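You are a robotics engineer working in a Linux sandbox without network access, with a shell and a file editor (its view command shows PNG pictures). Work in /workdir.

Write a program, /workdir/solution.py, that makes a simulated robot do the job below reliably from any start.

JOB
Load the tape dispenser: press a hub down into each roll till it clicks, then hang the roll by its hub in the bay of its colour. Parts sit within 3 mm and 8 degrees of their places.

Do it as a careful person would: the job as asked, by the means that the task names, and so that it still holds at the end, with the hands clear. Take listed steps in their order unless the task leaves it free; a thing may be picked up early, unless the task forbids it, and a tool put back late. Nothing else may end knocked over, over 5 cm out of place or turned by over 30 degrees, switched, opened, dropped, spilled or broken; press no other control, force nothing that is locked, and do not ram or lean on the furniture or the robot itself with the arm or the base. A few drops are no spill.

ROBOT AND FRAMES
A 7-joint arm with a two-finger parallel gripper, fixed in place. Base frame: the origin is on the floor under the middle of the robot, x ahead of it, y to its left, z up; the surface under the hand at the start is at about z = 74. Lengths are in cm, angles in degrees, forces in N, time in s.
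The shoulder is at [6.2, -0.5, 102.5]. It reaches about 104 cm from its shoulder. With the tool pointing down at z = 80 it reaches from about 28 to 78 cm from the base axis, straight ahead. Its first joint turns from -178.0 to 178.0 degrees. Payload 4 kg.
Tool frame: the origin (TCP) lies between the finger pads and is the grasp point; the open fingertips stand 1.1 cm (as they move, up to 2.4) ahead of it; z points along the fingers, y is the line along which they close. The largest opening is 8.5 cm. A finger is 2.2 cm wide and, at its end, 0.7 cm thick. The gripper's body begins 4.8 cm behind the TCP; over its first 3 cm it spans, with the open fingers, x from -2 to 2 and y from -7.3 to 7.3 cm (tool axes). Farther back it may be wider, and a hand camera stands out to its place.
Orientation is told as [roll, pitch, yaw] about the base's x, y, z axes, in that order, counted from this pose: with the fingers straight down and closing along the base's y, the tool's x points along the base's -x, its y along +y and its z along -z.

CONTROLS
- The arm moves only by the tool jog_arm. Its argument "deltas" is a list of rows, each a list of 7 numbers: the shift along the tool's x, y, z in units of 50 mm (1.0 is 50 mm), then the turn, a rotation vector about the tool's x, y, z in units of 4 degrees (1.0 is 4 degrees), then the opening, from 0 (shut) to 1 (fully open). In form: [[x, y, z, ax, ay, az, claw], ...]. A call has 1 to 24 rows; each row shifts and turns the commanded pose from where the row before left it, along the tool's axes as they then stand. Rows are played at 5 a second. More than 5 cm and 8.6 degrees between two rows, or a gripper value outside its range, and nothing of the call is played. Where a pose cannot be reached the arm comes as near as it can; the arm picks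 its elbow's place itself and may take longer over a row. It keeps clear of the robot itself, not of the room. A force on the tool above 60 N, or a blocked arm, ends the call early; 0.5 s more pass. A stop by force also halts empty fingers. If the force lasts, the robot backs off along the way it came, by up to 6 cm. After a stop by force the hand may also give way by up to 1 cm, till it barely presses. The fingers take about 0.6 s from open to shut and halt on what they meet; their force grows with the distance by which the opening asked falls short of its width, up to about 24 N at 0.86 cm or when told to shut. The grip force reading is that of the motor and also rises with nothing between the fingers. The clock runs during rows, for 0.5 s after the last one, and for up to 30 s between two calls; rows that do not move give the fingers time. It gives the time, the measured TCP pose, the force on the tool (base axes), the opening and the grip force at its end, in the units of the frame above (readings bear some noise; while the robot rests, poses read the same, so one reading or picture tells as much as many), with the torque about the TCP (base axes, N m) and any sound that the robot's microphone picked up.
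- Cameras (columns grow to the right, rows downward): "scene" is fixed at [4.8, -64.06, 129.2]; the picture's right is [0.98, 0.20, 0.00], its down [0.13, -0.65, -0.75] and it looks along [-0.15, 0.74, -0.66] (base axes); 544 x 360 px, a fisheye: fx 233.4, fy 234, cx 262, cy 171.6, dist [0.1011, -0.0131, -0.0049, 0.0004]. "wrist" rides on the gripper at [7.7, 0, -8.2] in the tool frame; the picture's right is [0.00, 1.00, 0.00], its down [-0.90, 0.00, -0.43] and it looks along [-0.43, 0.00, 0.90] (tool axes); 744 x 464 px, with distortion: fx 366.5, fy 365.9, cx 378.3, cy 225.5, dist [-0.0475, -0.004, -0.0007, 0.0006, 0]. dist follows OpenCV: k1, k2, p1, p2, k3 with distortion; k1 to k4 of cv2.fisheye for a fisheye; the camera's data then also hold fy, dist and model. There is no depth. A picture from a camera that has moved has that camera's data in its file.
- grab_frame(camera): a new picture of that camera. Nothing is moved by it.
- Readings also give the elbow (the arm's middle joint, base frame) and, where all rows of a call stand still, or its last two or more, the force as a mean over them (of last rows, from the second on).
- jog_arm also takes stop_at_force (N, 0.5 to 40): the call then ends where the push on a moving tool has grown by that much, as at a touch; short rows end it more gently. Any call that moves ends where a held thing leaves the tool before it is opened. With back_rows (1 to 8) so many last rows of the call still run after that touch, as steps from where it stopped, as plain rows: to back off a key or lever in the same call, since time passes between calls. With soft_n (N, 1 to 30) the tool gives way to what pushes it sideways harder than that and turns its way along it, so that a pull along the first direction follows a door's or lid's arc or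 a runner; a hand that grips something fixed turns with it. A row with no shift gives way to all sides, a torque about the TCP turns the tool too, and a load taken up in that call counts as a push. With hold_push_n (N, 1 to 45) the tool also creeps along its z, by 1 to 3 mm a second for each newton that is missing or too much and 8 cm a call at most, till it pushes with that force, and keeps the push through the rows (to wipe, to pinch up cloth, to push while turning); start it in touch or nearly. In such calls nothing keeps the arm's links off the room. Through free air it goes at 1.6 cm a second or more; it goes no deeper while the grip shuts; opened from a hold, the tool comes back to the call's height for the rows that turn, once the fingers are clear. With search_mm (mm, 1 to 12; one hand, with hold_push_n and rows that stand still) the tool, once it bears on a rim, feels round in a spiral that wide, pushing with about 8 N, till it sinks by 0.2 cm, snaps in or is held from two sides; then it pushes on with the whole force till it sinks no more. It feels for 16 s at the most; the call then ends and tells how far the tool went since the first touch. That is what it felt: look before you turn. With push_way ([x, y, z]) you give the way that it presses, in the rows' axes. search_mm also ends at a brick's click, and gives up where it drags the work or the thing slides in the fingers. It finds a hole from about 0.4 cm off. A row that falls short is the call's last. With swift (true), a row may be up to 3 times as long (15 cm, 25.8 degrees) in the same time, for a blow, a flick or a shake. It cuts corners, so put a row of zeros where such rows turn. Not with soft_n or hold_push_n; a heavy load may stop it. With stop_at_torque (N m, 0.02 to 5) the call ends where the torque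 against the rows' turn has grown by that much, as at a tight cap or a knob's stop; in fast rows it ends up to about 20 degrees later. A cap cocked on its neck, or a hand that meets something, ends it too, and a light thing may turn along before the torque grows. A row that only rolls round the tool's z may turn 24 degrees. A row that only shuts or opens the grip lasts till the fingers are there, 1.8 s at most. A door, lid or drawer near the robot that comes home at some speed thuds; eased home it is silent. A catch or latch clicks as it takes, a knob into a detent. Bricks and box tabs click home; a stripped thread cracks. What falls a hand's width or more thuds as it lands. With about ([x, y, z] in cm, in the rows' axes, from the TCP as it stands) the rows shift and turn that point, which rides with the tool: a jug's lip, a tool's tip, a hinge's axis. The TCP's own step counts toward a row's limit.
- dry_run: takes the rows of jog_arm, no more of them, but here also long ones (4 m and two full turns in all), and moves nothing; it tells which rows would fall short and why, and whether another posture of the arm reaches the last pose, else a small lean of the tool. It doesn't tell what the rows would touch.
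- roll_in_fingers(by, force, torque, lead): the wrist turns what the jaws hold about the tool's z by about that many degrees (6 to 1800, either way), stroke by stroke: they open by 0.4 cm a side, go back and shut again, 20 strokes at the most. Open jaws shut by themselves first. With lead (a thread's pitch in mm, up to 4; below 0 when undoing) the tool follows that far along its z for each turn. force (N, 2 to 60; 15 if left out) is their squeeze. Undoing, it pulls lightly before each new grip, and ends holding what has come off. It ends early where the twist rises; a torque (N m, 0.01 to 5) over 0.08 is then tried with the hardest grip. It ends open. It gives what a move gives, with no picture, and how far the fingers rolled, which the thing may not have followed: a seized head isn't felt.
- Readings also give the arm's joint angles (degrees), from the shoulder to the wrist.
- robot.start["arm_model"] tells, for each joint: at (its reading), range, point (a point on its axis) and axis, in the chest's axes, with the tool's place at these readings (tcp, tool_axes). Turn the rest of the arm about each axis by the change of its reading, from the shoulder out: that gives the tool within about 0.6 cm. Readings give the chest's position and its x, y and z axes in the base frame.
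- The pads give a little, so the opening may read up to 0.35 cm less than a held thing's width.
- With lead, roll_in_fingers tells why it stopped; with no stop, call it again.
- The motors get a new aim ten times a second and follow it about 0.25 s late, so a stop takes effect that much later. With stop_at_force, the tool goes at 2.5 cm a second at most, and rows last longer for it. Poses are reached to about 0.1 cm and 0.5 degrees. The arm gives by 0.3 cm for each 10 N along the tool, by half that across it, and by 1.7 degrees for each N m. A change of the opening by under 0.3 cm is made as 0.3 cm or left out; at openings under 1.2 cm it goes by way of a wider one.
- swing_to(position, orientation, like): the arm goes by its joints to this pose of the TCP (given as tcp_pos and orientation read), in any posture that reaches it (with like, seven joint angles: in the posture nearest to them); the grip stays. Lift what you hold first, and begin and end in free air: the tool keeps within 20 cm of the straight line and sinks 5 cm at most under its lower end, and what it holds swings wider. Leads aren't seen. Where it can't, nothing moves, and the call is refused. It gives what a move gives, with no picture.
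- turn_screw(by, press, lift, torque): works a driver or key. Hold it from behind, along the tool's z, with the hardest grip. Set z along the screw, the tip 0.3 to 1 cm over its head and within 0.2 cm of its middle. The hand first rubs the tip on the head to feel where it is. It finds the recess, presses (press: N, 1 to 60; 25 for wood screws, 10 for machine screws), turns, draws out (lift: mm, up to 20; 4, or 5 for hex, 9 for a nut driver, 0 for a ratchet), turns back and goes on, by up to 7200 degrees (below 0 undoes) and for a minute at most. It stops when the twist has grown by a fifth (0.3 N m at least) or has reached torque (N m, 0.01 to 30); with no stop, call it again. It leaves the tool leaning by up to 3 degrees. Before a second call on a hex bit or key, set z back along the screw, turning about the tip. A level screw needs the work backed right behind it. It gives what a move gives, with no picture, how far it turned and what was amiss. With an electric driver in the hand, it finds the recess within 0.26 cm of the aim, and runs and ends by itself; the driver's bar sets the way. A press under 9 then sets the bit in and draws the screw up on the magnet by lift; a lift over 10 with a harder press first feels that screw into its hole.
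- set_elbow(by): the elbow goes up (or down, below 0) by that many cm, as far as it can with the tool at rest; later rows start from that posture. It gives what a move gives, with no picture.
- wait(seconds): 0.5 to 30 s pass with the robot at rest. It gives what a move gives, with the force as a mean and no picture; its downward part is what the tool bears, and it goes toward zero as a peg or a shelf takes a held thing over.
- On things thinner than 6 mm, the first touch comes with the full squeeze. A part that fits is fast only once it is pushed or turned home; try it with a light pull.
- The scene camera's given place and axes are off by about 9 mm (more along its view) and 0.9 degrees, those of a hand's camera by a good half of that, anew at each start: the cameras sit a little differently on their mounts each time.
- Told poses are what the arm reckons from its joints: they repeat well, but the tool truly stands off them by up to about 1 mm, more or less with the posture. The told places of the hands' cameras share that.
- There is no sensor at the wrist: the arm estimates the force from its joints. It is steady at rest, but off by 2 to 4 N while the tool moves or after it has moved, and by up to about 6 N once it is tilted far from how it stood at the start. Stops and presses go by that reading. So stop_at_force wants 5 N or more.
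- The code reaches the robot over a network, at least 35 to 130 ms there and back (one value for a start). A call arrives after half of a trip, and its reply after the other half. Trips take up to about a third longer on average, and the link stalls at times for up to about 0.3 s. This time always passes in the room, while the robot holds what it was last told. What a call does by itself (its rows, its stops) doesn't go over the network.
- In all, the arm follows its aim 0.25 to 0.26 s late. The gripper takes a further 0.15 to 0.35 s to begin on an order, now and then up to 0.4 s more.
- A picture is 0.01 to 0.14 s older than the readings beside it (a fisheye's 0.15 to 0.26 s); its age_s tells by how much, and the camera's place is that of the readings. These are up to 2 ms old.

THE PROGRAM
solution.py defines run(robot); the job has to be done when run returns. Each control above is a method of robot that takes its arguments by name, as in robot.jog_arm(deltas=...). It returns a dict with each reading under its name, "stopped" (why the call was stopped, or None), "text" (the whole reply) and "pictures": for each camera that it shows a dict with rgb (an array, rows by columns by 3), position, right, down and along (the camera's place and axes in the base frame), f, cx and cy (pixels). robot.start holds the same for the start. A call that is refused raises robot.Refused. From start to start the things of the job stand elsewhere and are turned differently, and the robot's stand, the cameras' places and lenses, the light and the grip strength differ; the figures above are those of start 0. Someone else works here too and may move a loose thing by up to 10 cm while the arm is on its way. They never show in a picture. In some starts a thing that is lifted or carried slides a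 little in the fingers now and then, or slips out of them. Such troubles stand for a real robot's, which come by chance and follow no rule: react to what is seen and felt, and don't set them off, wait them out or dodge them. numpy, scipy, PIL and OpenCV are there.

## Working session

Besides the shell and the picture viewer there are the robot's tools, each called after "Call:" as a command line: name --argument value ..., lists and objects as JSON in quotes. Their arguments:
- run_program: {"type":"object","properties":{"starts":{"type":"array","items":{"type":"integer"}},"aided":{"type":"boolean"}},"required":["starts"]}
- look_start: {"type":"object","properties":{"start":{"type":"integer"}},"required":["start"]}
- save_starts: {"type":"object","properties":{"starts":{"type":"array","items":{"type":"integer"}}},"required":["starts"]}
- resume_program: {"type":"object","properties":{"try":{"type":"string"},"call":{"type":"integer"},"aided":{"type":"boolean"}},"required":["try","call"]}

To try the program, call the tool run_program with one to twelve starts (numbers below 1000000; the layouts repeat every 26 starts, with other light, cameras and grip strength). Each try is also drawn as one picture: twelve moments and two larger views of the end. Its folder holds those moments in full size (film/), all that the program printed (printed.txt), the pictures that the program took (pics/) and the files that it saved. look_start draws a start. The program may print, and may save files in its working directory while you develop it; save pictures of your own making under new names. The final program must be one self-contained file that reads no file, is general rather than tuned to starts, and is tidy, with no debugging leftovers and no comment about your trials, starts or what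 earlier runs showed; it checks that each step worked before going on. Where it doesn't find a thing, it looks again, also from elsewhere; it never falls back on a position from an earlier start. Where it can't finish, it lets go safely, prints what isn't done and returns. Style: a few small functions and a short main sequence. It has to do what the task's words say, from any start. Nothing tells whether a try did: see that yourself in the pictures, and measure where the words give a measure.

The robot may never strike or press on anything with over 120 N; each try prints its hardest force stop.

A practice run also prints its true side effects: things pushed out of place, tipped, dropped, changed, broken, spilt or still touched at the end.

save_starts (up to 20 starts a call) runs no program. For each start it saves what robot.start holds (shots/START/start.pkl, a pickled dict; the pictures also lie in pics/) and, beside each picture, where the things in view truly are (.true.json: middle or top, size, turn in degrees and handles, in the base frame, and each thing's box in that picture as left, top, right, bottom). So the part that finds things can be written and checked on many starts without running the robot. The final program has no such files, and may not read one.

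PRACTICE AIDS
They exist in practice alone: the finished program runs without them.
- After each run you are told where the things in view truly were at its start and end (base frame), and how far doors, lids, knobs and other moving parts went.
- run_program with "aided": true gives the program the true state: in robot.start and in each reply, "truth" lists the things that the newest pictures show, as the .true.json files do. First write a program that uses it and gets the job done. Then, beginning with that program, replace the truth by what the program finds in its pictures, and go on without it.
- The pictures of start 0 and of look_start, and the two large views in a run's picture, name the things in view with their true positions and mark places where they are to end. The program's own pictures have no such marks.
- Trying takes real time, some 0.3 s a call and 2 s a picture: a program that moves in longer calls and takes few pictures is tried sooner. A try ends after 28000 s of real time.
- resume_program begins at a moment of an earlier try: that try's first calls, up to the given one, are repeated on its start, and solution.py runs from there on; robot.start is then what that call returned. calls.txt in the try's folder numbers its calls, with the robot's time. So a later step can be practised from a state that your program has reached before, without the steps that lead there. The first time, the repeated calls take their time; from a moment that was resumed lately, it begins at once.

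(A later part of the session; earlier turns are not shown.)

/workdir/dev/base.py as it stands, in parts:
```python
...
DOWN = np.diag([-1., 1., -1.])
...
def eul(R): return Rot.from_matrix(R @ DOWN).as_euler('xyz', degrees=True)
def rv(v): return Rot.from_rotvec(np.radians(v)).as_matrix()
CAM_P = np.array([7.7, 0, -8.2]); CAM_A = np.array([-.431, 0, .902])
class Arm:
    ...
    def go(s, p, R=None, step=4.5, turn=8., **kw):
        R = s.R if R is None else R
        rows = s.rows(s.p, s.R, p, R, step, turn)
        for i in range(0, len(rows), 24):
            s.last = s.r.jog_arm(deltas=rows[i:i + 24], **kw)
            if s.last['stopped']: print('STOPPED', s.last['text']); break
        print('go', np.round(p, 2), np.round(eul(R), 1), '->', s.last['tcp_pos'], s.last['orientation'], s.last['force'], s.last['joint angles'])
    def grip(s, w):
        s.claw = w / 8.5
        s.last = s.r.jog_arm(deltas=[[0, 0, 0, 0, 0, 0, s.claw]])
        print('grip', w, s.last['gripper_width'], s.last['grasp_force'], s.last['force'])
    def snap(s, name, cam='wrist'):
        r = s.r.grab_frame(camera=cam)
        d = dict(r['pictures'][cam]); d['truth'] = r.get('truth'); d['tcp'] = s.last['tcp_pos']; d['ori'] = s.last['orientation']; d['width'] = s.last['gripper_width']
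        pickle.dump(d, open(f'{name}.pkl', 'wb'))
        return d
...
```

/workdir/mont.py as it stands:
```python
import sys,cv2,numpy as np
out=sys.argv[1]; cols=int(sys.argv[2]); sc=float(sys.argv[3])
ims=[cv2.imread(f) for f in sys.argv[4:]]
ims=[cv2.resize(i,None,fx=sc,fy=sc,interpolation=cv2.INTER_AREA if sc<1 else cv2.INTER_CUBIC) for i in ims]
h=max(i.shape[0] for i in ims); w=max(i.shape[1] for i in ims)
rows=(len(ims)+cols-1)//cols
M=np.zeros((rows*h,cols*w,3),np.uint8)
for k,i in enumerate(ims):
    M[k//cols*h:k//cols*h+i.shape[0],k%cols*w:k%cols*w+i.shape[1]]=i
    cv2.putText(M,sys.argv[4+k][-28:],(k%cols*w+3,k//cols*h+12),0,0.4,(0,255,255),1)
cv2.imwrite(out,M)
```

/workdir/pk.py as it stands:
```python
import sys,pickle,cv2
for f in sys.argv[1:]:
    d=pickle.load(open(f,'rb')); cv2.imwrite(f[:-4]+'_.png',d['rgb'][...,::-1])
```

View /tmp/m.png

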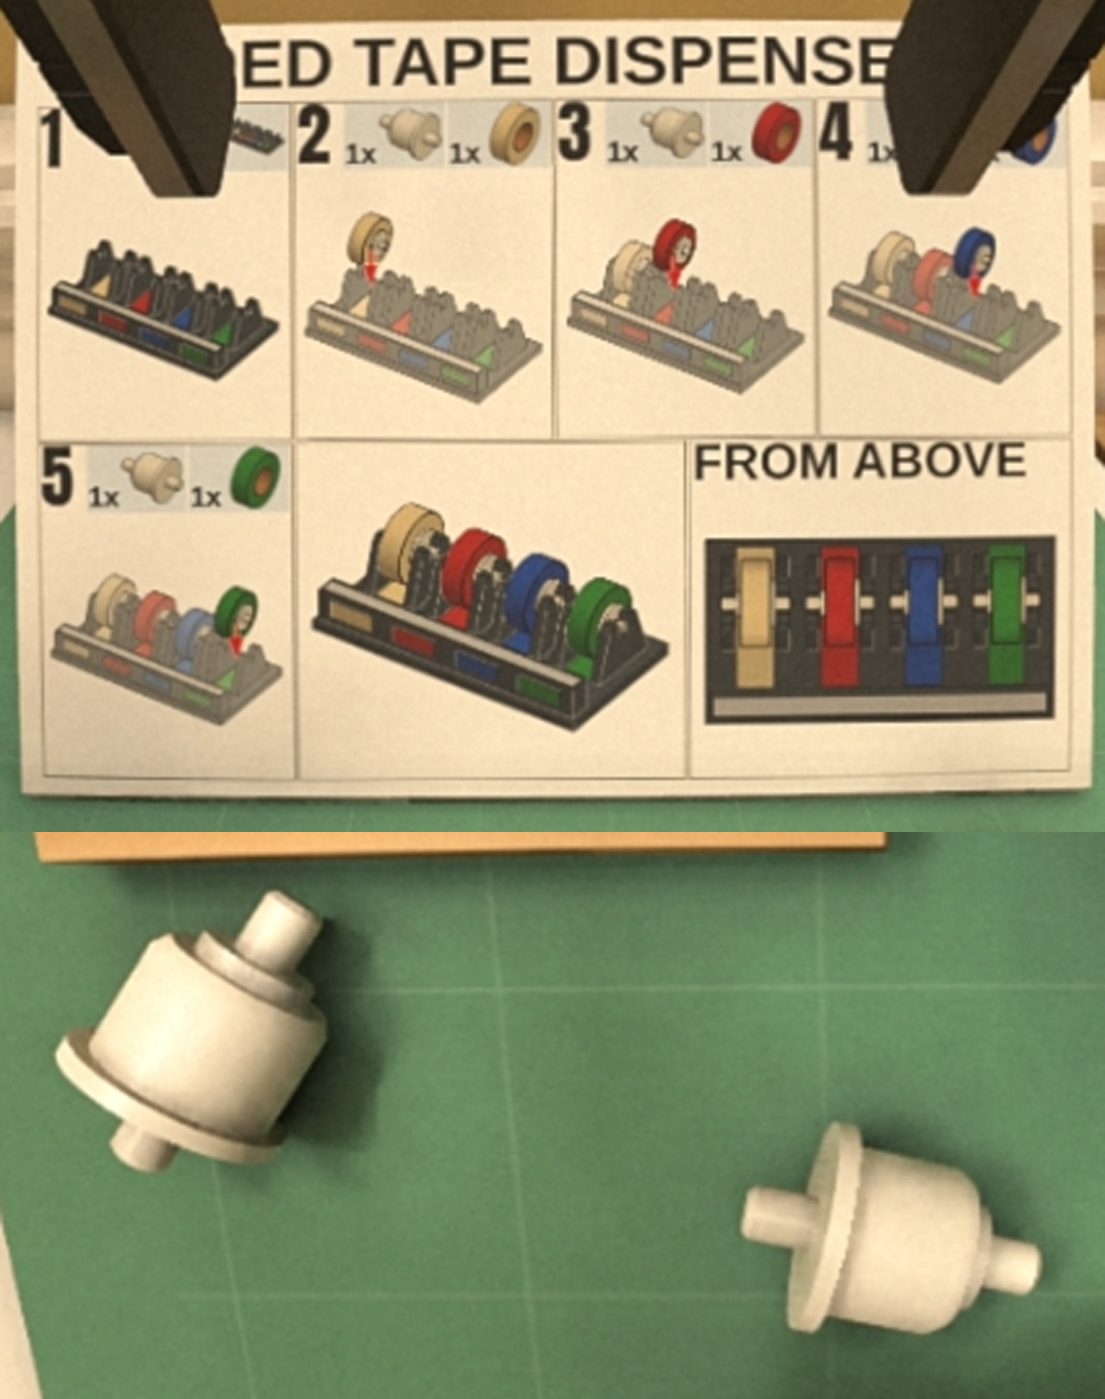

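View /workdir/runs/004_start11/film.png

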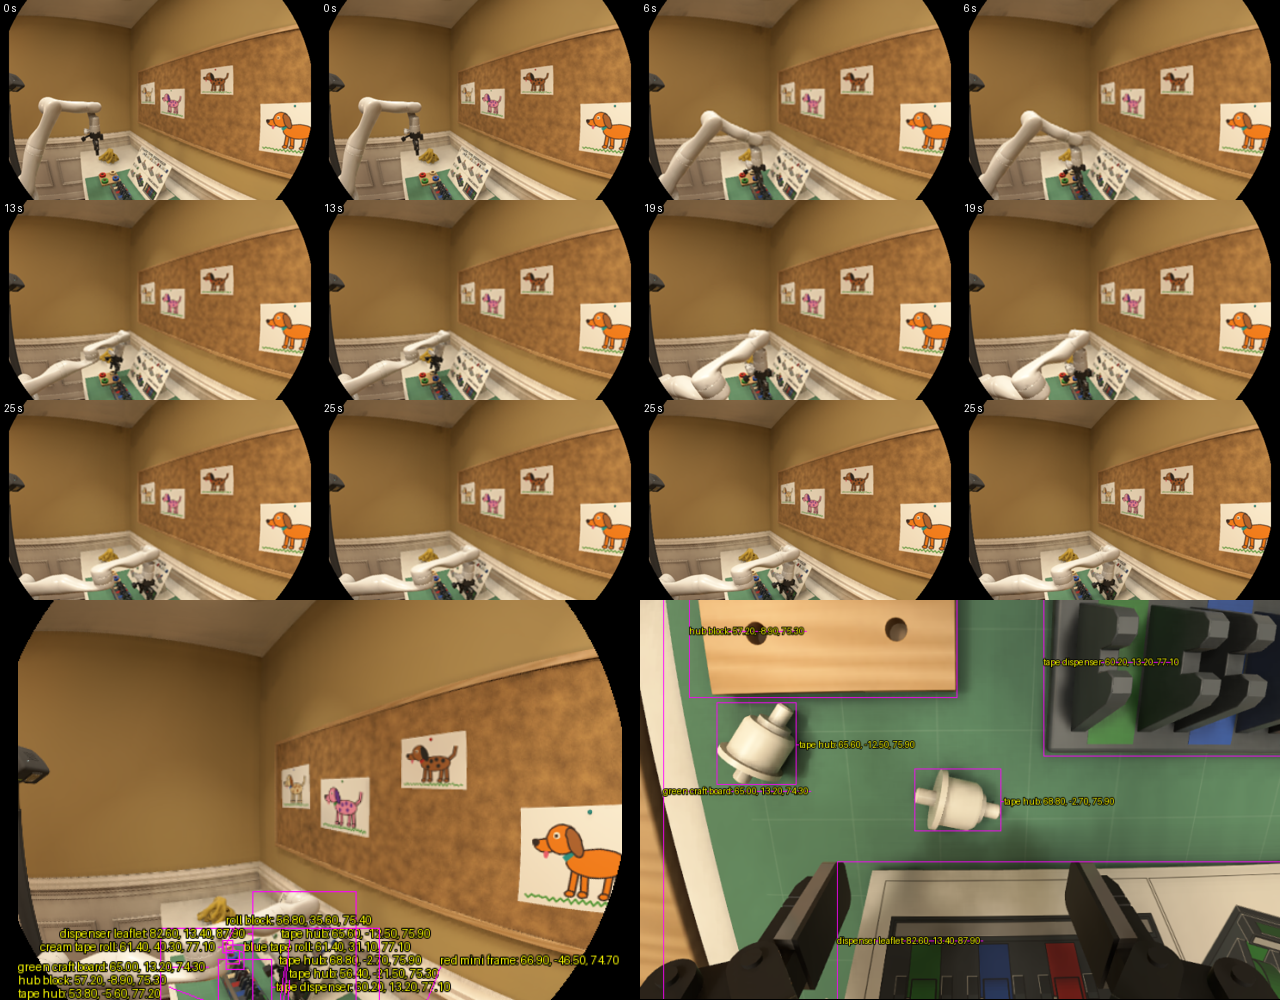

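```bash
cd /workdir; cat > dev/kin.py <<'E'
class Kin:
    def __init__(s, start):
        m = start['arm_model']
        C, o = np.array(start['chest axes']).T, np.array(start['chest position'])
        s.at, s.limit = np.array(m['at']), np.array(m['range'])
        s.point = np.array(m['point']) @ C.T + o
        s.axis = np.array(m['axis']) @ C.T
        s.axis /= np.linalg.norm(s.axis, axis=1, keepdims=True)
        s.tcp, s.tool = C @ m['tcp'] + o, C @ np.array(m['tool_axes']).T
    def fk(s, q):
        q = np.atleast_2d(q)
        R, t = np.tile(np.eye(3), (len(q), 1, 1)), np.zeros((len(q), 3))
        pts, axs = [], []
        for i in range(7):
            pts.append(R @ s.point[i] + t); axs.append(R @ s.axis[i])
            R = R @ Rot.from_rotvec(np.radians(q[:, i] - s.at[i])[:, None] * s.axis[i]).as_matrix()
            t = pts[-1] - R @ s.point[i]
        return R @ s.tcp + t, R @ s.tool, np.stack(pts, 1), np.stack(axs, 1)
    def solve(s, p, R, q, free, n=25):
        q = np.array(q, float)
        for _ in range(n):
            pc, Rc, pts, axs = s.fk(q)
            e = np.hstack([(p - pc) / 30, Rot.from_matrix(R @ Rc.transpose(0, 2, 1)).as_rotvec()])
            J = np.concatenate([np.cross(axs, pc[:, None] - pts) / 30, axs], 2) * np.array(free)[:, None]
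            dq = (J @ np.linalg.solve(J.transpose(0, 2, 1) @ J + 2e-3 * np.eye(6), e[..., None]))[..., 0]
            q += np.degrees(dq / np.maximum(1, np.abs(dq).max(1, keepdims=True) / .5))
            q[:, 3] = np.maximum(q[:, 3], 5)
        return (q + 180) % 360 - 180, np.linalg.norm(e, axis=1) < .004
    def best(s, p, R):
        p = np.array(p, float)
        seeds = np.array([[np.degrees(np.arctan2(p[1], p[0])), 40, sw, 70, 0, 50, 0] for sw in (0, -20, 20, -40, 40)], float)
        q, ok = s.solve(p, R, seeds, [1, 1, 0, 1, 1, 1, 1], 40)
        q = np.vstack([q, (q * [1, 1, 1, 1, 1, -1, 1] + [0, 0, 0, 0, 180, 0, 180] + 180) % 360 - 180]); ok = np.tile(ok, 2)
        margin = np.minimum(q - s.limit[:, 0], s.limit[:, 1] - q).min(1)
        sc = np.where(ok & (margin > 2), np.minimum(margin, 20) + np.minimum(abs(q[:, 5]), 20) - .1 * abs(q[:, 2]) - .03 * abs(q[:, 4]), -1e9)
        return q[sc.argmax()] if sc.max() > -1e8 else None
def swing(a, p, R):
    if not hasattr(a, 'k'): a.k = Kin(a.r.start)
    q = a.k.best(p, R)
    if q is None: print('NO IK', p, eul(R)); return False
    try:
        a.last = a.r.swing_to(position=[float(x) for x in p], orientation=[float(x) for x in eul(R)], like=[float(x) for x in q])
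    except a.r.Refused as e:
        print('REFUSED', e); return False
    print('swing', np.round(p, 2), np.round(eul(R), 1), np.round(q), '->', a.last['time'], a.last['tcp_pos'], a.last['orientation'], a.last['force'], a.last['joint angles'], a.last['stopped'])
    return True
def pose(az, lean):
    """camera on the side az; lean>0 tips the hand away from the camera side (camera on top)"""
    return rv([0, 0, az - 180]) @ rv([0, lean, 0]) @ DOWN
def view(a, target, dist, az, lean, name):
    R = pose(az, lean)
    if swing(a, np.array(target) - R @ (CAM_A * dist + CAM_P), R): a.snap(name)
E
cat > dev/e2.py <<'E'
def run(robot):
    a = Arm(robot)
    swing(a, [50, 10, 95], pose(0, 25))
    print(a.last['text'])
    for i in range(3): a.go([50, 10, 92], pose(0, 25))
    for i in range(2):
        a.last = robot.jog_arm(deltas=[[0,0,0,0,0,0,1]]); print(a.last['tcp_pos'], a.last['orientation'], a.last['time'])
    for i in range(3):
        a.last = robot.jog_arm(deltas=[[0,.01,0,0,0,0,1]]); print(a.last['tcp_pos'], a.last['orientation'], a.last['time'])
    # fingertip reach against the opening
    swing(a, [46, 13, 82], pose(0, 0))
    for w in (8.5, 6.5, 5.6, 4, 3.1, 0):
        a.go([46, 13, 78.5], pose(0, 0)); a.grip(w); a.snap(f'f{w}')
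        a.go([46, 13, 75], step=.1, stop_at_force=5)
        print(a.last['text'][:150] if w == 0 else '')
    a.go([46, 13, 90]); a.grip(4)
    # camera underneath
    for lean in (-45, -60):
        if swing(a, [46, -3, 90], pose(90, lean)):
            a.snap(f'side{lean}', 'scene')
            a.go([46, -3, 76.5], step=.3, stop_at_force=5)
            a.go([46, -3, 90])
    for lean in (80, 90):
        if swing(a, [48, 23, 90], pose(90, lean)):
            a.snap(f'side{lean}', 'scene')
            a.go([48, 23, 75.5], step=.3, stop_at_force=5)
            a.go([48, 23, 90])
E
cat dev/base.py dev/kin.py dev/e2.py > solution.py
sed -i "s/print('STOPPED', s.last\['text'\])/print('STOPPED', s.last['stopped'])/" dev/base.py solution.py
python3 - <<'E'
exec(open('/workdir/solution.py').read())
import time
st=pickle.load(open('/workdir/shots/11/start.pkl','rb')); k=Kin(st)
print(k.fk(st['joint angles'])[:2])
print(pose(0,25)@[1,0,0], pose(0,25)@[0,0,1])
t=time.time()
for az,l in((0,25),(180,0),(90,-45),(90,80),(0,70)): print(k.best([50,10,90],pose(az,l)))
print(time.time()-t)
E
```

```text
(array([[ 47.94920885,  25.53194516, 106.78377895]]), array([[[-9.99999969e-01,  3.91855920e-04,  3.30076665e-04],
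        [ 3.92089036e-04,  9.99999852e-01,  5.85204876e-04],
        [-3.29847231e-04,  5.85334272e-04, -9.99999814e-01]]]))
[9.06307787e-01 1.10990693e-16 4.22618262e-01] [ 4.22618262e-01  5.17558102e-17 -9.06307787e-01]
[  1.6872002   19.24716877 -20.         122.87034774  45.24407178
  20.64589103 -59.55508268]
[ -0.93340256  29.87013376 -20.          97.71437714  12.0680799
  54.53283403 156.32321515]
[35.76687674 45.69059495  0.         83.77114464 35.34274045 82.51791809
 39.16646054]
[-25.10192495  58.90801132   0.          97.67950434 116.87398605
 -90.37370015 -21.08702981]
None
0.048224449157714844
```

```bash
cd /workdir; sed -i 's/\[48, 23,/[43, 28,/g' dev/e2.py; cat dev/base.py dev/kin.py dev/e2.py > solution.py
```

```text
(no output)
```

Call:
run_program --starts '[11]' --aided true

```text
start 11: the program ran to its end; ended at 124 s after 57 calls; force stops 0; side effects: none; picture: runs/005_start11/film.png
truly, at the start (base frame, cm): tape dispenser middle [60.2, 13.2, 77.1], turned -90.0 degrees; cream tape roll middle [61.4, 40.3, 77.1], turned -90.0 degrees; red tape roll middle [52.2, 40.2, 77.1], turned -90.0 degrees; blue tape roll middle [61.4, 31.1, 77.1], turned -90.0 degrees; green tape roll middle [52.2, 31.0, 77.1], turned -90.0 degrees; tape hub middle [53.8, -5.6, 77.2], turned -90.0 degrees; tape hub middle [56.4, -21.5, 75.3], turned -101.0 degrees; tape hub middle [68.8, -2.7, 75.9], turned 24.0 degrees; tape hub middle [65.6, -12.5, 75.9], turned 69.0 degrees; roll block middle [56.8, 35.6, 75.4], turned -90.0 degrees; green craft board middle [65.0, 13.2, 74.3], turned -90.0 degrees; dispenser leaflet middle [82.6, 13.4, 87.9], turned -90.0 degrees
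truly, at the end (base frame, cm): tape dispenser middle [60.2, 13.2, 77.1], turned -90.0 degrees; cream tape roll middle [61.4, 40.3, 77.1], turned -90.0 degrees; red tape roll middle [52.2, 40.2, 77.1], turned -90.0 degrees; blue tape roll middle [61.4, 31.1, 77.1], turned -90.0 degrees; green tape roll middle [52.2, 31.0, 77.1], turned -90.0 degrees; tape hub middle [53.8, -5.6, 77.2], turned -90.0 degrees; tape hub middle [56.4, -21.5, 75.3], turned -101.0 degrees; tape hub middle [68.8, -2.7, 76.0], turned 25.0 degrees; tape hub middle [65.6, -12.5, 76.0], turned 69.0 degrees; roll block middle [56.8, 35.6, 75.4], turned -90.0 degrees; green craft board middle [65.0, 13.2, 74.3], turned -90.0 degrees; dispenser leaflet middle [82.6, 13.3, 87.9], turned -90.0 degrees; hub block middle [57.2, -8.9, 75.3], turned -90.0 degrees
ped in row 22: the force on the tool changed by as much as was asked; the commanded pose now lies on the row's line, as far along as the tool got
go [46.  -3.  76.5] [  0.1 -44.9 -90.1] -> [46.05, -3.01, 76.98] [0.1, -44.9, -90.2] [1.1, 1.0, 1.3] [26.3, 52.1, 1.9, 107.3, 49.1, 55.1, 23.6]
go [46 -3 90] [  0.1 -44.9 -90.2] -> [45.93, -2.99, 89.98] [0.0, -44.8, -90.0] [-0.4, 1.5, -0.5] [24.5, 35.9, -0.8, 105.8, 43.8, 68.6, 36.9]
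swing [46 -3 90] [ -0. -60. -90.] [ 31.  45.   0. 103.  49.  79.  28.] -> 81.8 [46.0, -2.97, 90.01] [-0.2, -59.9, -89.9] [-0.5, 0.3, -1.0] [30.5, 45.2, -0.1, 102.5, 49.3, 79.2, 28.0] None
STOPPED stopped in row 20: the force on the tool changed by as much as was asked; the commanded pose now lies on the row's line, as far along as the tool got
go [46.  -3.  76.5] [ -0.2 -59.9 -89.9] -> [46.08, -3.21, 77.85] [-0.2, -59.6, -89.9] [0.0, 0.5, 0.8] [30.9, 60.3, 1.1, 101.2, 51.7, 69.4, 17.6]
go [46 -3 90] [ -0.2 -59.6 -89.9] -> [45.83, -2.89, 90.04] [-0.3, -59.7, -89.8] [0.2, 1.6, -1.5] [30.7, 45.0, 0.0, 102.8, 49.1, 79.1, 28.0]
swing [43 28 90] [  0.  80. -90.] [ -4.  55.   0. 120.  95. -80.  -5.] -> 102.1 [42.99, 27.97, 90.0] [-0.7, 79.8, -90.8] [0.8, 5.2, 0.4] [-5.6, 54.8, -2.2, 120.3, 95.3, -78.4, -5.3] None
STOPPED stopped in row 17: the force on the tool changed by as much as was asked; the commanded pose now lies on the row's line, as far along as the tool got
go [43.  28.  75.5] [ -0.7  79.8 -90.8] -> [43.0, 27.94, 78.32] [-0.6, 79.7, -90.7] [-0.4, 5.6, 3.4] [-5.8, 72.6, -2.2, 113.1, 93.7, -77.1, 5.5]
go [43 28 90] [ -0.6  79.7 -90.7] -> [42.95, 27.93, 90.11] [-0.6, 79.7, -90.7] [0.9, 4.3, 1.2] [-6.1, 54.5, -2.8, 120.4, 95.5, -77.8, -5.5]
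solution.py:116: UserWarning: Gimbal lock detected. Setting third angle to zero since it is not possible to uniquely determine all angles.
  if swing(a, [43, 28, 90], pose(90, lean)):
swing [43 28 90] [90. 90.  0.] [ -5.  63.   0. 118.  95. -90.   1.] -> 114.4 [43.05, 27.97, 89.99] [3.2, 89.7, -86.8] [1.1, 5.7, 2.1] [-6.5, 63.1, -2.4, 117.4, 95.5, -87.5, 0.3] None
STOPPED stopped in row 12: the force on the tool changed by as much as was asked; the commanded pose now lies on the row's line, as far along as the tool got
go [43.  28.  75.5] [  3.2  89.7 -86.8] -> [42.98, 27.99, 79.84] [-1.7, 89.6, -91.7] [0.8, 4.8, 2.0] [-6.5, 78.0, -2.2, 109.3, 95.7, -86.7, 7.0]
go [43 28 90] [ -1.7  89.6 -91.7] -> [43.0, 27.97, 90.04] [41.4, 89.8, -48.6] [0.3, 5.1, 0.8] [-6.9, 63.2, -2.9, 117.5, 95.6, -87.2, 0.6]
```

```bash
cd /workdir; cat $(ls -d runs/* | tail -1)/printed.txt | cut -c1-220
```

```text
swing [50 10 95] [   0.   25. -180.] [ 18.  12.   0. 119.  17.  26. -31.] -> 9.4 [50.04, 10.0, 95.0] [0.2, 24.9, -180.0] [-1.4, 1.3, -0.7] [20.4, 12.0, 3.1, 118.8, 15.7, 26.2, -30.3] None
time: 9.4
tcp_pos: [50.04, 10.0, 95.0]
orientation: [0.2, 24.9, -180.0]
force: [-1.4, 1.3, -0.7]
moment: [-0.03, -0.31, -0.12]
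gripper_width: 8.52
grasp_force: 0.0
joint angles: [20.4, 12.0, 3.1, 118.8, 15.7, 26.2, -30.3]
elbow: [14.39, 2.61, 143.6]
chest position: [-0.01, -0.01, 102.49]
chest axes: [[1.0, 0.0, 0.0], [0.0, 1.0, 0.0], [0.0, 0.0, 1.0]]
go [50 10 92] [   0.   25. -180.] -> [49.98, 10.09, 91.98] [-0.3, 25.2, 179.8] [0.1, 1.8, 1.6] [21.6, 15.1, 4.7, 122.1, 17.8, 19.4, -33.0]
go [50 10 92] [   0.   25. -180.] -> [49.98, 9.94, 92.01] [0.2, 24.9, -180.0] [1.0, 2.0, 1.0] [21.7, 15.2, 4.8, 121.8, 18.0, 20.1, -33.0]
go [50 10 92] [   0.   25. -180.] -> [49.99, 9.94, 92.0] [0.2, 24.9, -180.0] [1.1, 2.0, 1.0] [21.7, 15.2, 4.9, 121.8, 18.0, 20.1, -33.0]
[49.99, 9.94, 92.01] [0.2, 24.9, -180.0] 12.7
[49.99, 9.94, 92.01] [0.2, 24.9, -180.0] 13.5
[49.99, 9.94, 92.01] [0.2, 24.9, -180.0] 14.4
[49.99, 9.94, 92.01] [0.2, 24.9, -180.0] 15.2
[50.0, 9.89, 92.0] [0.2, 24.9, -180.0] 16.0
swing [46 13 82] [   0.    0. -180.] [ 18.  33.   0. 109.  -0.  38. -18.] -> 17.8 [45.98, 12.97, 81.97] [-0.1, 0.2, 179.9] [0.5, 2.1, 0.6] [17.8, 32.8, 0.0, 109.7, 0.0, 37.3, -17.9] None
go [46.  13.  78.5] [   0.    0. -180.] -> [46.01, 13.07, 78.48] [0.0, -0.4, 179.9] [1.0, 2.7, 1.5] [17.8, 37.2, -0.1, 110.4, -0.1, 32.8, -17.8]
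grip 8.5 8.52 0.1 [1.0, 2.8, 1.5]
STOPPED stopped in row 8: the force on the tool changed by as much as was asked; the commanded pose now lies on the row's line, as far along as the tool got
go [46 13 75] [  0.   -0.3 179.9] -> [46.02, 13.04, 75.71] [0.0, -0.3, 179.9] [0.6, 2.6, 1.6] [17.8, 40.7, 0.0, 111.1, -0.2, 28.5, -17.7]

go [46.  13.  78.5] [   0.    0. -180.] -> [45.95, 12.99, 78.52] [0.1, 0.3, -179.8] [-2.3, 1.2, 0.1] [18.1, 36.9, 0.2, 111.2, 0.1, 31.7, -17.8]
grip 6.5 6.53 0.0 [-2.5, 1.3, 0.0]
STOPPED stopped in row 24: the force on the tool changed by as much as was asked; the commanded pose now lies on the row's line, as far along as the tool got
go [46 13 75] [ 1.000e-01  3.000e-01 -1.798e+02] -> [45.98, 13.0, 76.36] [0.0, 0.2, -179.8] [-1.6, 0.5, 0.8] [18.0, 39.6, 0.1, 111.6, 0.0, 28.6, -17.7]

go [46.  13.  78.5] [   0.    0. -180.] -> [45.98, 12.95, 78.54] [0.0, 0.3, -179.8] [-0.8, 1.3, -0.5] [18.0, 36.8, 0.2, 111.2, 0.1, 31.6, -17.7]
grip 5.6 5.64 0.1 [-0.3, 1.6, -0.2]
STOPPED stopped in row 23: the force on the tool changed by as much as was asked; the commanded pose now lies on the row's line, as far along as the tool got
go [46 13 75] [   0.2   -0.4 -179.8] -> [45.96, 12.97, 76.59] [0.2, -0.4, -179.8] [-0.6, 1.6, 1.3] [17.9, 39.6, 0.1, 111.0, 0.0, 29.8, -17.6]

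go [46.  13.  78.5] [   0.    0. -180.] -> [46.01, 12.98, 78.51] [0.0, 0.4, 179.7] [1.4, 2.3, -0.3] [18.1, 36.9, 0.3, 111.2, -0.1, 31.6, -18.0]
grip 4 4.03 0.0 [1.4, 2.1, -0.4]
STOPPED stopped in row 19: the force on the tool changed by as much as was asked; the commanded pose now lies on the row's line, as far along as the tool got
go [46 13 75] [  0.    0.3 179.7] -> [46.03, 12.99, 76.85] [0.0, 0.3, 179.7] [0.0, 1.4, 0.3] [18.1, 39.0, 0.3, 111.5, -0.2, 29.2, -18.0]

go [46.  13.  78.5] [   0.    0. -180.] -> [46.04, 13.0, 78.56] [0.0, 0.3, -179.8] [0.6, 2.5, -0.5] [18.0, 36.9, 0.2, 111.1, 0.0, 31.8, -17.6]
grip 3.1 3.12 0.1 [0.6, 2.1, -0.5]
STOPPED stopped in row 19: the force on the tool changed by as much as was asked; the commanded pose now lies on the row's line, as far along as the tool got
go [46 13 75] [  -0.3   -0.2 -179.8] -> [46.03, 12.98, 76.97] [-0.2, -0.2, -179.8] [-0.5, 1.4, 0.8] [17.5, 39.0, -0.2, 111.1, -0.3, 29.9, -17.2]

go [46.  13.  78.5] [   0.    0. -180.] -> [45.96, 13.06, 78.49] [0.0, 0.3, 179.7] [1.2, 2.8, 0.3] [18.2, 36.9, 0.4, 111.2, -0.2, 31.6, -18.0]
grip 0 0.0 22.9 [1.2, 2.7, 0.3]
STOPPED stopped in row 17: the force on the tool changed by as much as was asked; the commanded pose now lies on the row's line, as far along as the tool got
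go [46 13 75] [  0.    0.3 179.7] -> [45.97, 13.01, 77.0] [0.0, 0.3, 179.7] [1.3, 2.5, 3.4] [18.2, 38.8, 0.4, 111.6, -0.2, 29.4, -18.0]
time: 62.2
tcp_pos: [45.97, 13.01, 77.0]
orientation: [0.0, 0.3, 179.7]
force: [1.3, 2.5, 3.4]
moment: [-0.23, 0.17, -0.24]
gripper_width: 0.0
grasp_f
go [46 13 90] [  0.    0.3 179.7] -> [46.04, 13.08, 90.05] [-0.1, 0.5, 179.7] [0.6, 3.4, 0.0] [18.2, 24.4, 0.4, 104.6, -0.1, 50.5, -18.1]
grip 4 4.01 0.2 [0.7, 3.5, 0.7]
swing [46 -3 90] [ -0. -45. -90.] [ 25.  36.   0. 106.  44.  68.  37.] -> 68.5 [45.96, -3.03, 90.01] [0.1, -44.9, -90.1] [1.3, 2.3, -0.2] [24.7, 35.9, -0.6, 105.6, 43.7, 68.6, 37.0] None
STOPPED stopped in row 22: the force on the tool changed by as much as was asked; the commanded pose now lies on the row's line, as far along as the tool got
go [46.  -3.  76.5] [  0.1 -44.9 -90.1] -> [46.05, -3.01, 76.98] [0.1, -44.9, -90.2] [1.1, 1.0, 1.3] [26.3, 52.1, 1.9, 107.3, 49.1, 55.1, 23.6]
go [46 -3 90] [  0.1 -44.9 -90.2] -> [45.93, -2.99, 89.98] [0.0, -44.8, -90.0] [-0.4, 1.5, -0.5] [24.5, 35.9, -0.8, 105.8, 43.8, 68.6, 36.9]
swing [46 -3 90] [ -0. -60. -90.] [ 31.  45.   0. 103.  49.  79.  28.] -> 81.8 [46.0, -2.97, 90.01] [-0.2, -59.9, -89.9] [-0.5, 0.3, -1.0] [30.5, 45.2, -0.1, 102.5, 49.3, 79.2, 28.0] None
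STOPPED stopped in row 20: the force on the tool changed by as much as was asked; the commanded pose now lies on the row's line, as far along as the tool got
go [46.  -3.  76.5] [ -0.2 -59.9 -89.9] -> [46.08, -3.21, 77.85] [-0.2, -59.6, -89.9] [0.0, 0.5, 0.8] [30.9, 60.3, 1.1, 101.2, 51.7, 69.4, 17.6]
go [46 -3 90] [ -0.2 -59.6 -89.9] -> [45.83, -2.89, 90.04] [-0.3, -59.7, -89.8] [0.2, 1.6, -1.5] [30.7, 45.0, 0.0, 102.8, 49.1, 79.1, 28.0]
swing [43 28 90] [  0.  80. -90.] [ -4.  55.   0. 120.  95. -80.  -5.] -> 102.1 [42.99, 27.97, 90.0] [-0.7, 79.8, -90.8] [0.8, 5.2, 0.4] [-5.6, 54.8, -2.2, 120.3, 95.3, -78.4, -5.3] None
STOPPED stopped in row 17: the force on the tool changed by as much as was asked; the commanded pose now lies on the row's line, as far along as the tool got
go [43.  28.  75.5] [ -0.7  79.8 -90.8] -> [43.0, 27.94, 78.32] [-0.6, 79.7, -90.7] [-0.4, 5.6, 3.4] [-5.8, 72.6, -2.2, 113.1, 93.7, -77.1, 5.5]
go [43 28 90] [ -0.6  79.7 -90.7] -> [42.95, 27.93, 90.11] [-0.6, 79.7, -90.7] [0.9, 4.3, 1.2] [-6.1, 54.5, -2.8, 120.4, 95.5, -77.8, -5.5]
solution.py:116: UserWarning: Gimbal lock detected. Setting third angle to zero since it is not possible to uniquely determine all angles.
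  if swing(a, [43, 28, 90], pose(90, lean)):
swing [43 28 90] [90. 90.  0.] [ -5.  63.   0. 118.  95. -90.   1.] -> 114.4 [43.05, 27.97, 89.99] [3.2, 89.7, -86.8] [1.1, 5.7, 2.1] [-6.5, 63.1, -2.4, 117.4, 95.5, -87.5, 0.3] None
STOPPED stopped in row 12: the force on the tool changed by as much as was asked; the commanded pose now lies on the row's line, as far along as the tool got
go [43.  28.  75.5] [  3.2  89.7 -86.8] -> [42.98, 27.99, 79.84] [-1.7, 89.6, -91.7] [0.8, 4.8, 2.0] [-6.5, 78.0, -2.2, 109.3, 95.7, -86.7, 7.0]
go [43 28 90] [ -1.7  89.6 -91.7] -> [43.0, 27.97, 90.04] [41.4, 89.8, -48.6] [0.3, 5.1, 0.8] [-6.9, 63.2, -2.9, 117.5, 95.6, -87.2, 0.6]
```

```bash
cd /workdir/runs/005_start11; python3 ../../pk.py *.pkl; python3 -c "
import cv2,numpy as np,pickle
out=[]
for n in ('side-45','side-60','side80','side90'):
    a=cv2.imread(n+'_.png')[230:360,120:330]
    out.append(cv2.resize(a,None,fx=3.5,fy=3.5,interpolation=cv2.INTER_CUBIC))
f=[cv2.imread(n+'_.png') for n in ('f3.1','f5.6')]
f=np.hstack(f); m=np.vstack([np.hstack(out[:2]),np.hstack(out[2:])])
cv2.imwrite('/tmp/m.png',np.vstack([m,f[:,:m.shape[1]]]))"
```

```text
(no output)
```

View /tmp/m.png

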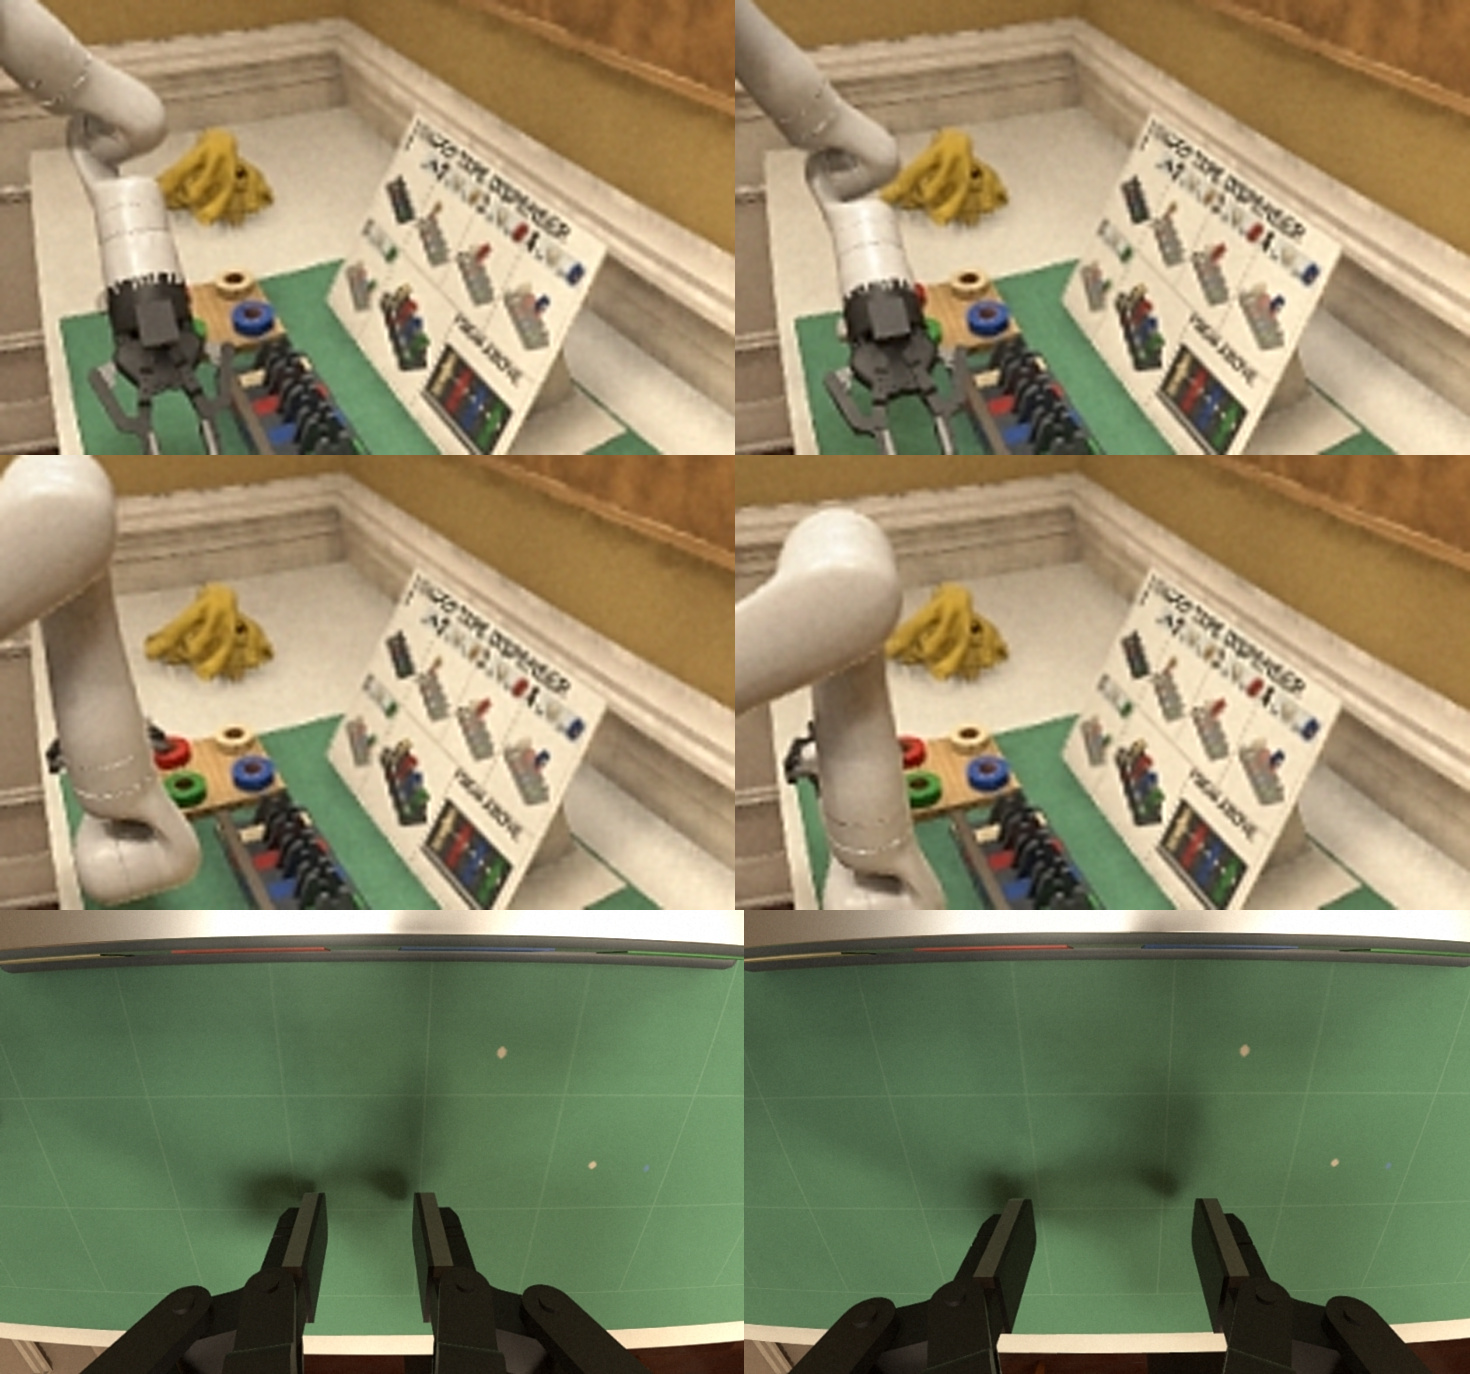

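```bash
cd /workdir; cat > dev/e3.py <<'E'
def run(robot):
    a = Arm(robot)
    c = robot.start['pictures']['scene']; print(c['position'], c['along'])
    a.grip(4)
    p = c['position'] + c['along'] * 34 + [0, 0, -12]
    for az in (0, 90, -90):
        if swing(a, p, pose(az + 0, 0)): a.snap(f'hand{az}', 'scene')
    a.grip(8.5)
    swing(a, [50, 10, 100], pose(0, 25))
    for i, (t, d, az, l) in enumerate([([60.2,13.2,77],22,0,25), ([60.2,19,77],14,0,25), ([60.2,19,77],16,0,60), ([60.2,19,77],17,-90,60), ([61,22,77],17,-90,72), ([61,5,77],17,90,65), ([60.2,13.2,77],22,90,25), ([60.2,13.2,77],22,-90,15),([60.2,13.2,77],22,150,0)]):
        view(a, t, d, az, l, f'd{i}')
    for i, (az, l) in enumerate([(0,25),(90,25),(-90,10),(150,0),(0,55)]):
        view(a, [56.8,35.6,77], 22, az, l, f'r{i}')
    swing(a, [50, 10, 100], pose(0, 25))
    for i, (az, l) in enumerate([(0,25),(90,15),(-70,30),(0,65)]):
        view(a, [60,-9,77], 21, az, l, f'h{i}')
    view(a, [53.8,-5.6,77.5], 16, 0, 75, 'h4')
E
cat dev/base.py dev/kin.py dev/e3.py > solution.py
```

```text
(no output)
```

Call:
run_program --starts '[11]' --aided true

```text
start 11: the program ran to its end; ended at 136 s after 34 calls; force stops 2, the hardest at 61 N; side effects: none; picture: runs/006_start11/film.png
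truly, at the start (base frame, cm): tape dispenser middle [60.2, 13.2, 77.1], turned -90.0 degrees; cream tape roll middle [61.4, 40.3, 77.1], turned -90.0 degrees; red tape roll middle [52.2, 40.2, 77.1], turned -90.0 degrees; blue tape roll middle [61.4, 31.1, 77.1], turned -90.0 degrees; green tape roll middle [52.2, 31.0, 77.1], turned -90.0 degrees; tape hub middle [53.8, -5.6, 77.2], turned -90.0 degrees; tape hub middle [56.4, -21.5, 75.3], turned -101.0 degrees; tape hub middle [68.8, -2.7, 75.9], turned 24.0 degrees; tape hub middle [65.6, -12.5, 75.9], turned 69.0 degrees; roll block middle [56.8, 35.6, 75.4], turned -90.0 degrees; green craft board middle [65.0, 13.2, 74.3], turned -90.0 degrees; dispenser leaflet middle [82.6, 13.4, 87.9], turned -90.0 degrees
truly, at the end (base frame, cm): tape dispenser middle [64.8, 12.7, 77.1], turned -80.0 degrees; red tape roll middle [52.2, 40.2, 77.1], turned -90.0 degrees; green tape roll middle [52.1, 31.3, 77.1], turned -89.0 degrees; tape hub middle [53.6, -7.1, 77.2], turned -88.0 degrees; tape hub middle [56.4, -21.5, 75.3], turned -101.0 degrees; tape hub middle [68.8, -2.7, 76.0], turned 25.0 degrees; tape hub middle [65.6, -12.5, 76.0], turned 69.0 degrees; hub block middle [57.0, -10.3, 75.3], turned -88.0 degrees; green craft board middle [65.0, 13.2, 74.3], turned -90.0 degrees; dispenser leaflet middle [82.6, 13.3, 87.9], turned -90.0 degrees; roll block middle [56.8, 35.6, 75.4], turned -90.0 degrees; red mini frame middle [66.9, -46.5, 74.7], turned -90.0 degrees
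red one
swing [60.2   9.89 88.31] [  0.  25. -90.] [ -4.  42.   0.  82. -29.  61. 109.] -> 30.6 [60.24, 9.93, 88.36] [-0.2, 25.1, -89.8] [-0.6, 1.8, 1.1] [-4.7, 42.2, -2.2, 81.2, -27.2, 61.2, 107.5] None
swing [60.2  14.49 88.71] [ 0. 15. 90.] [  22.   46.    0.   69.   15.   72. -118.] -> 42.9 [60.19, 14.48, 88.67] [0.2, 14.9, 90.2] [0.1, 1.5, -0.5] [21.8, 45.9, -1.0, 68.9, 15.1, 71.8, -118.0] None
swing [58.66 14.09 88.64] [  0.   0. -30.] [ 15.  40.   0.  79.  -0.  61. 135.] -> 56.5 [58.7, 14.11, 88.68] [0.1, -0.1, -30.0] [0.3, 2.2, -1.0] [13.3, 39.9, -2.6, 78.9, 1.9, 61.1, 133.8] None
swing [53.49 35.6  88.31] [   0.   25. -180.] [ 46.  37.   0.  92.  30.  37. -68.] -> 67.6 [53.45, 35.58, 88.29] [0.1, 25.0, -179.9] [0.4, 1.7, -2.2] [47.4, 36.7, 2.4, 92.6, 28.3, 36.2, -66.5] None
swing [56.8  32.29 88.31] [  0.  25. -90.] [ 21.  42.   0.  82. -30.  51.  88.] -> 76.2 [56.8, 32.28, 88.32] [0.0, 25.1, -90.0] [-1.5, 3.1, -0.2] [18.5, 42.1, -3.4, 81.6, -27.9, 50.4, 86.0] None
swing [56.8  35.87 88.78] [ 0. 10. 90.] [  39.   56.    0.   47.    8.   84. -130.] -> 88.1 [56.8, 35.9, 88.7] [0.2, 9.9, 90.1] [0.9, 1.3, -1.1] [39.1, 55.9, 0.6, 46.8, 7.1, 83.8, -129.8] None
swing [55.26 36.49 88.64] [  0.   0. -30.] [ 36.  49.   0.  61.  -0.  70. 114.] -> 101.3 [55.28, 36.49, 88.61] [-0.2, 0.2, -30.2] [0.0, 1.0, 0.9] [36.1, 49.1, -0.4, 60.3, 0.2, 70.8, 113.3] None
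swing [48.28 35.6  85.14] [   0.   55. -180.] [ 64.  44.   0. 117. -79. -49.  23.] -> 109.3 [48.31, 35.62, 85.19] [0.0, 55.0, 180.0] [2.1, 1.7, -0.8] [64.9, 44.1, 0.6, 117.1, -78.6, -48.5, 22.5] None
swing [ 50  10 100] [   0.   25. -180.] [ 18.   8.   0. 113.  13.  36. -26.] -> 114.8 [50.0, 10.05, 100.06] [0.2, 25.2, -179.8] [0.3, 3.9, -2.0] [21.4, 7.4, 4.0, 113.5, 12.0, 35.6, -25.7] None
swing [56.68 -9.   87.31] [   0.   25. -180.] [  1.  28.  20. 115. -49.  21.  58.] -> 119.9 [56.67, -9.02, 87.27] [-0.2, 24.8, 179.9] [0.2, 4.1, 0.2] [-0.6, 27.5, 17.9, 114.8, -46.3, 20.3, 56.1] None
swing [ 60.   -10.48  87.73] [  0.  15. -90.] [-19.  44.   0.  74. -15.  67. 116.] -> 123.8 [60.01, -10.52, 87.72] [0.2, 15.0, -89.8] [1.1, 2.1, 1.3] [-18.4, 44.3, 1.4, 74.2, -16.5, 67.4, 116.7] None
swing [58.56 -5.05 86.98] [  0.  30. 110.] [  11.   38.    0.   97.   41.   49. -110.] -> 136.1 [58.6, -5.09, 86.99] [0.0, 30.0, 110.2] [-1.7, 1.6, -0.9] [12.4, 37.6, 1.8, 96.7, 39.9, 48.0, -108.7] None
NO IK [50.83539902 -9.         82.76418719] [   0.   65. -180.]
NO IK [47.57225974 -5.6        78.33635592] [   0.   75. -180.]
```

```bash
cd /workdir; cd $(ls -d runs/* | tail -1); pwd; grep -v '^swing' printed.txt | cut -c1-200; python3 ../../pk.py *.pkl; python3 -c "
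import cv2,numpy as np,pickle,glob
out=[]
for n in sorted(glob.glob('hand*_.png')):
    a=cv2.imread(n)[70:290,180:370]
    out.append(cv2.resize(a,None,fx=2.6,fy=2.6,interpolation=cv2.INTER_CUBIC))
cv2.imwrite('/tmp/m.png',np.hstack(out))"; python3 ../../mont.py /tmp/m2.png 2 1 d1_.png d3_.png d4_.png d5_.png h4_.png r4_.png
```

```text
/workdir/runs/006_start11
[ 40.67 -63.91 146.06] [0.525  0.8511 0.0032]
grip 4 4.03 0.1 [-0.1, 0.0, -0.1]
NO IK [ 58.52   -34.9726 134.1688] [   0.    0. -180.]
NO IK [ 58.52   -34.9726 134.1688] [  0.   0. -90.]
NO IK [ 58.52   -34.9726 134.1688] [ 0.  0. 90.]
grip 8.5 8.52 0.0 [-0.2, 0.1, 0.0]
NO IK [60.2        25.36472523 80.24397252] [-6.36110936e-15  6.00000000e+01  9.00000000e+01]
NO IK [61.         28.90010053 78.84978316] [-6.36110936e-15  7.20000000e+01  9.00000000e+01]
NO IK [50.83539902 -9.         82.76418719] [   0.   65. -180.]
NO IK [47.57225974 -5.6        78.33635592] [   0.   75. -180.]Traceback (most recent call last):
  File "<string>", line 7, in <module>
    cv2.imwrite('/tmp/m.png',np.hstack(out))
                             ~~~~~~~~~^^^^^
    return _nx.concatenate(arrs, 1, dtype=dtype, casting=casting)
           ~~~~~~~~~~~~~~~^^^^^^^^^^^^^^^^^^^^^^^^^^^^^^^^^^^^^^^
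ValueError: need at least one array to concatenate
[ WARN:0@0.017] global loadsave.cpp:275 findDecoder imread_('d3_.png'): can't open/read file: check file path/integrity
[ WARN:0@0.017] global loadsave.cpp:275 findDecoder imread_('d4_.png'): can't open/read file: check file path/integrity
[ WARN:0@0.024] global loadsave.cpp:275 findDecoder imread_('h4_.png'): can't open/read file: check file path/integrity
Traceback (most recent call last):
  File "/workdir/runs/006_start11/../../mont.py", line 4, in <module>
    ims=[cv2.resize(i,None,fx=sc,fy=sc,interpolation=cv2.INTER_AREA if sc<1 else cv2.INTER_CUBIC) for i in ims]
         ~~~~~~~~~~^^^^^^^^^^^^^^^^^^^^^^^^^^^^^^^^^^^^^^^^^^^^^^^^^^^^^^^^^^^^^^^^^^^^^^^^^^^^^^
cv2.error: OpenCV(4.12.0) /io/opencv/modules/imgproc/src/resize.cpp:4208: error: (-215:Assertion failed) !ssize.empty() in function 'resize'
```

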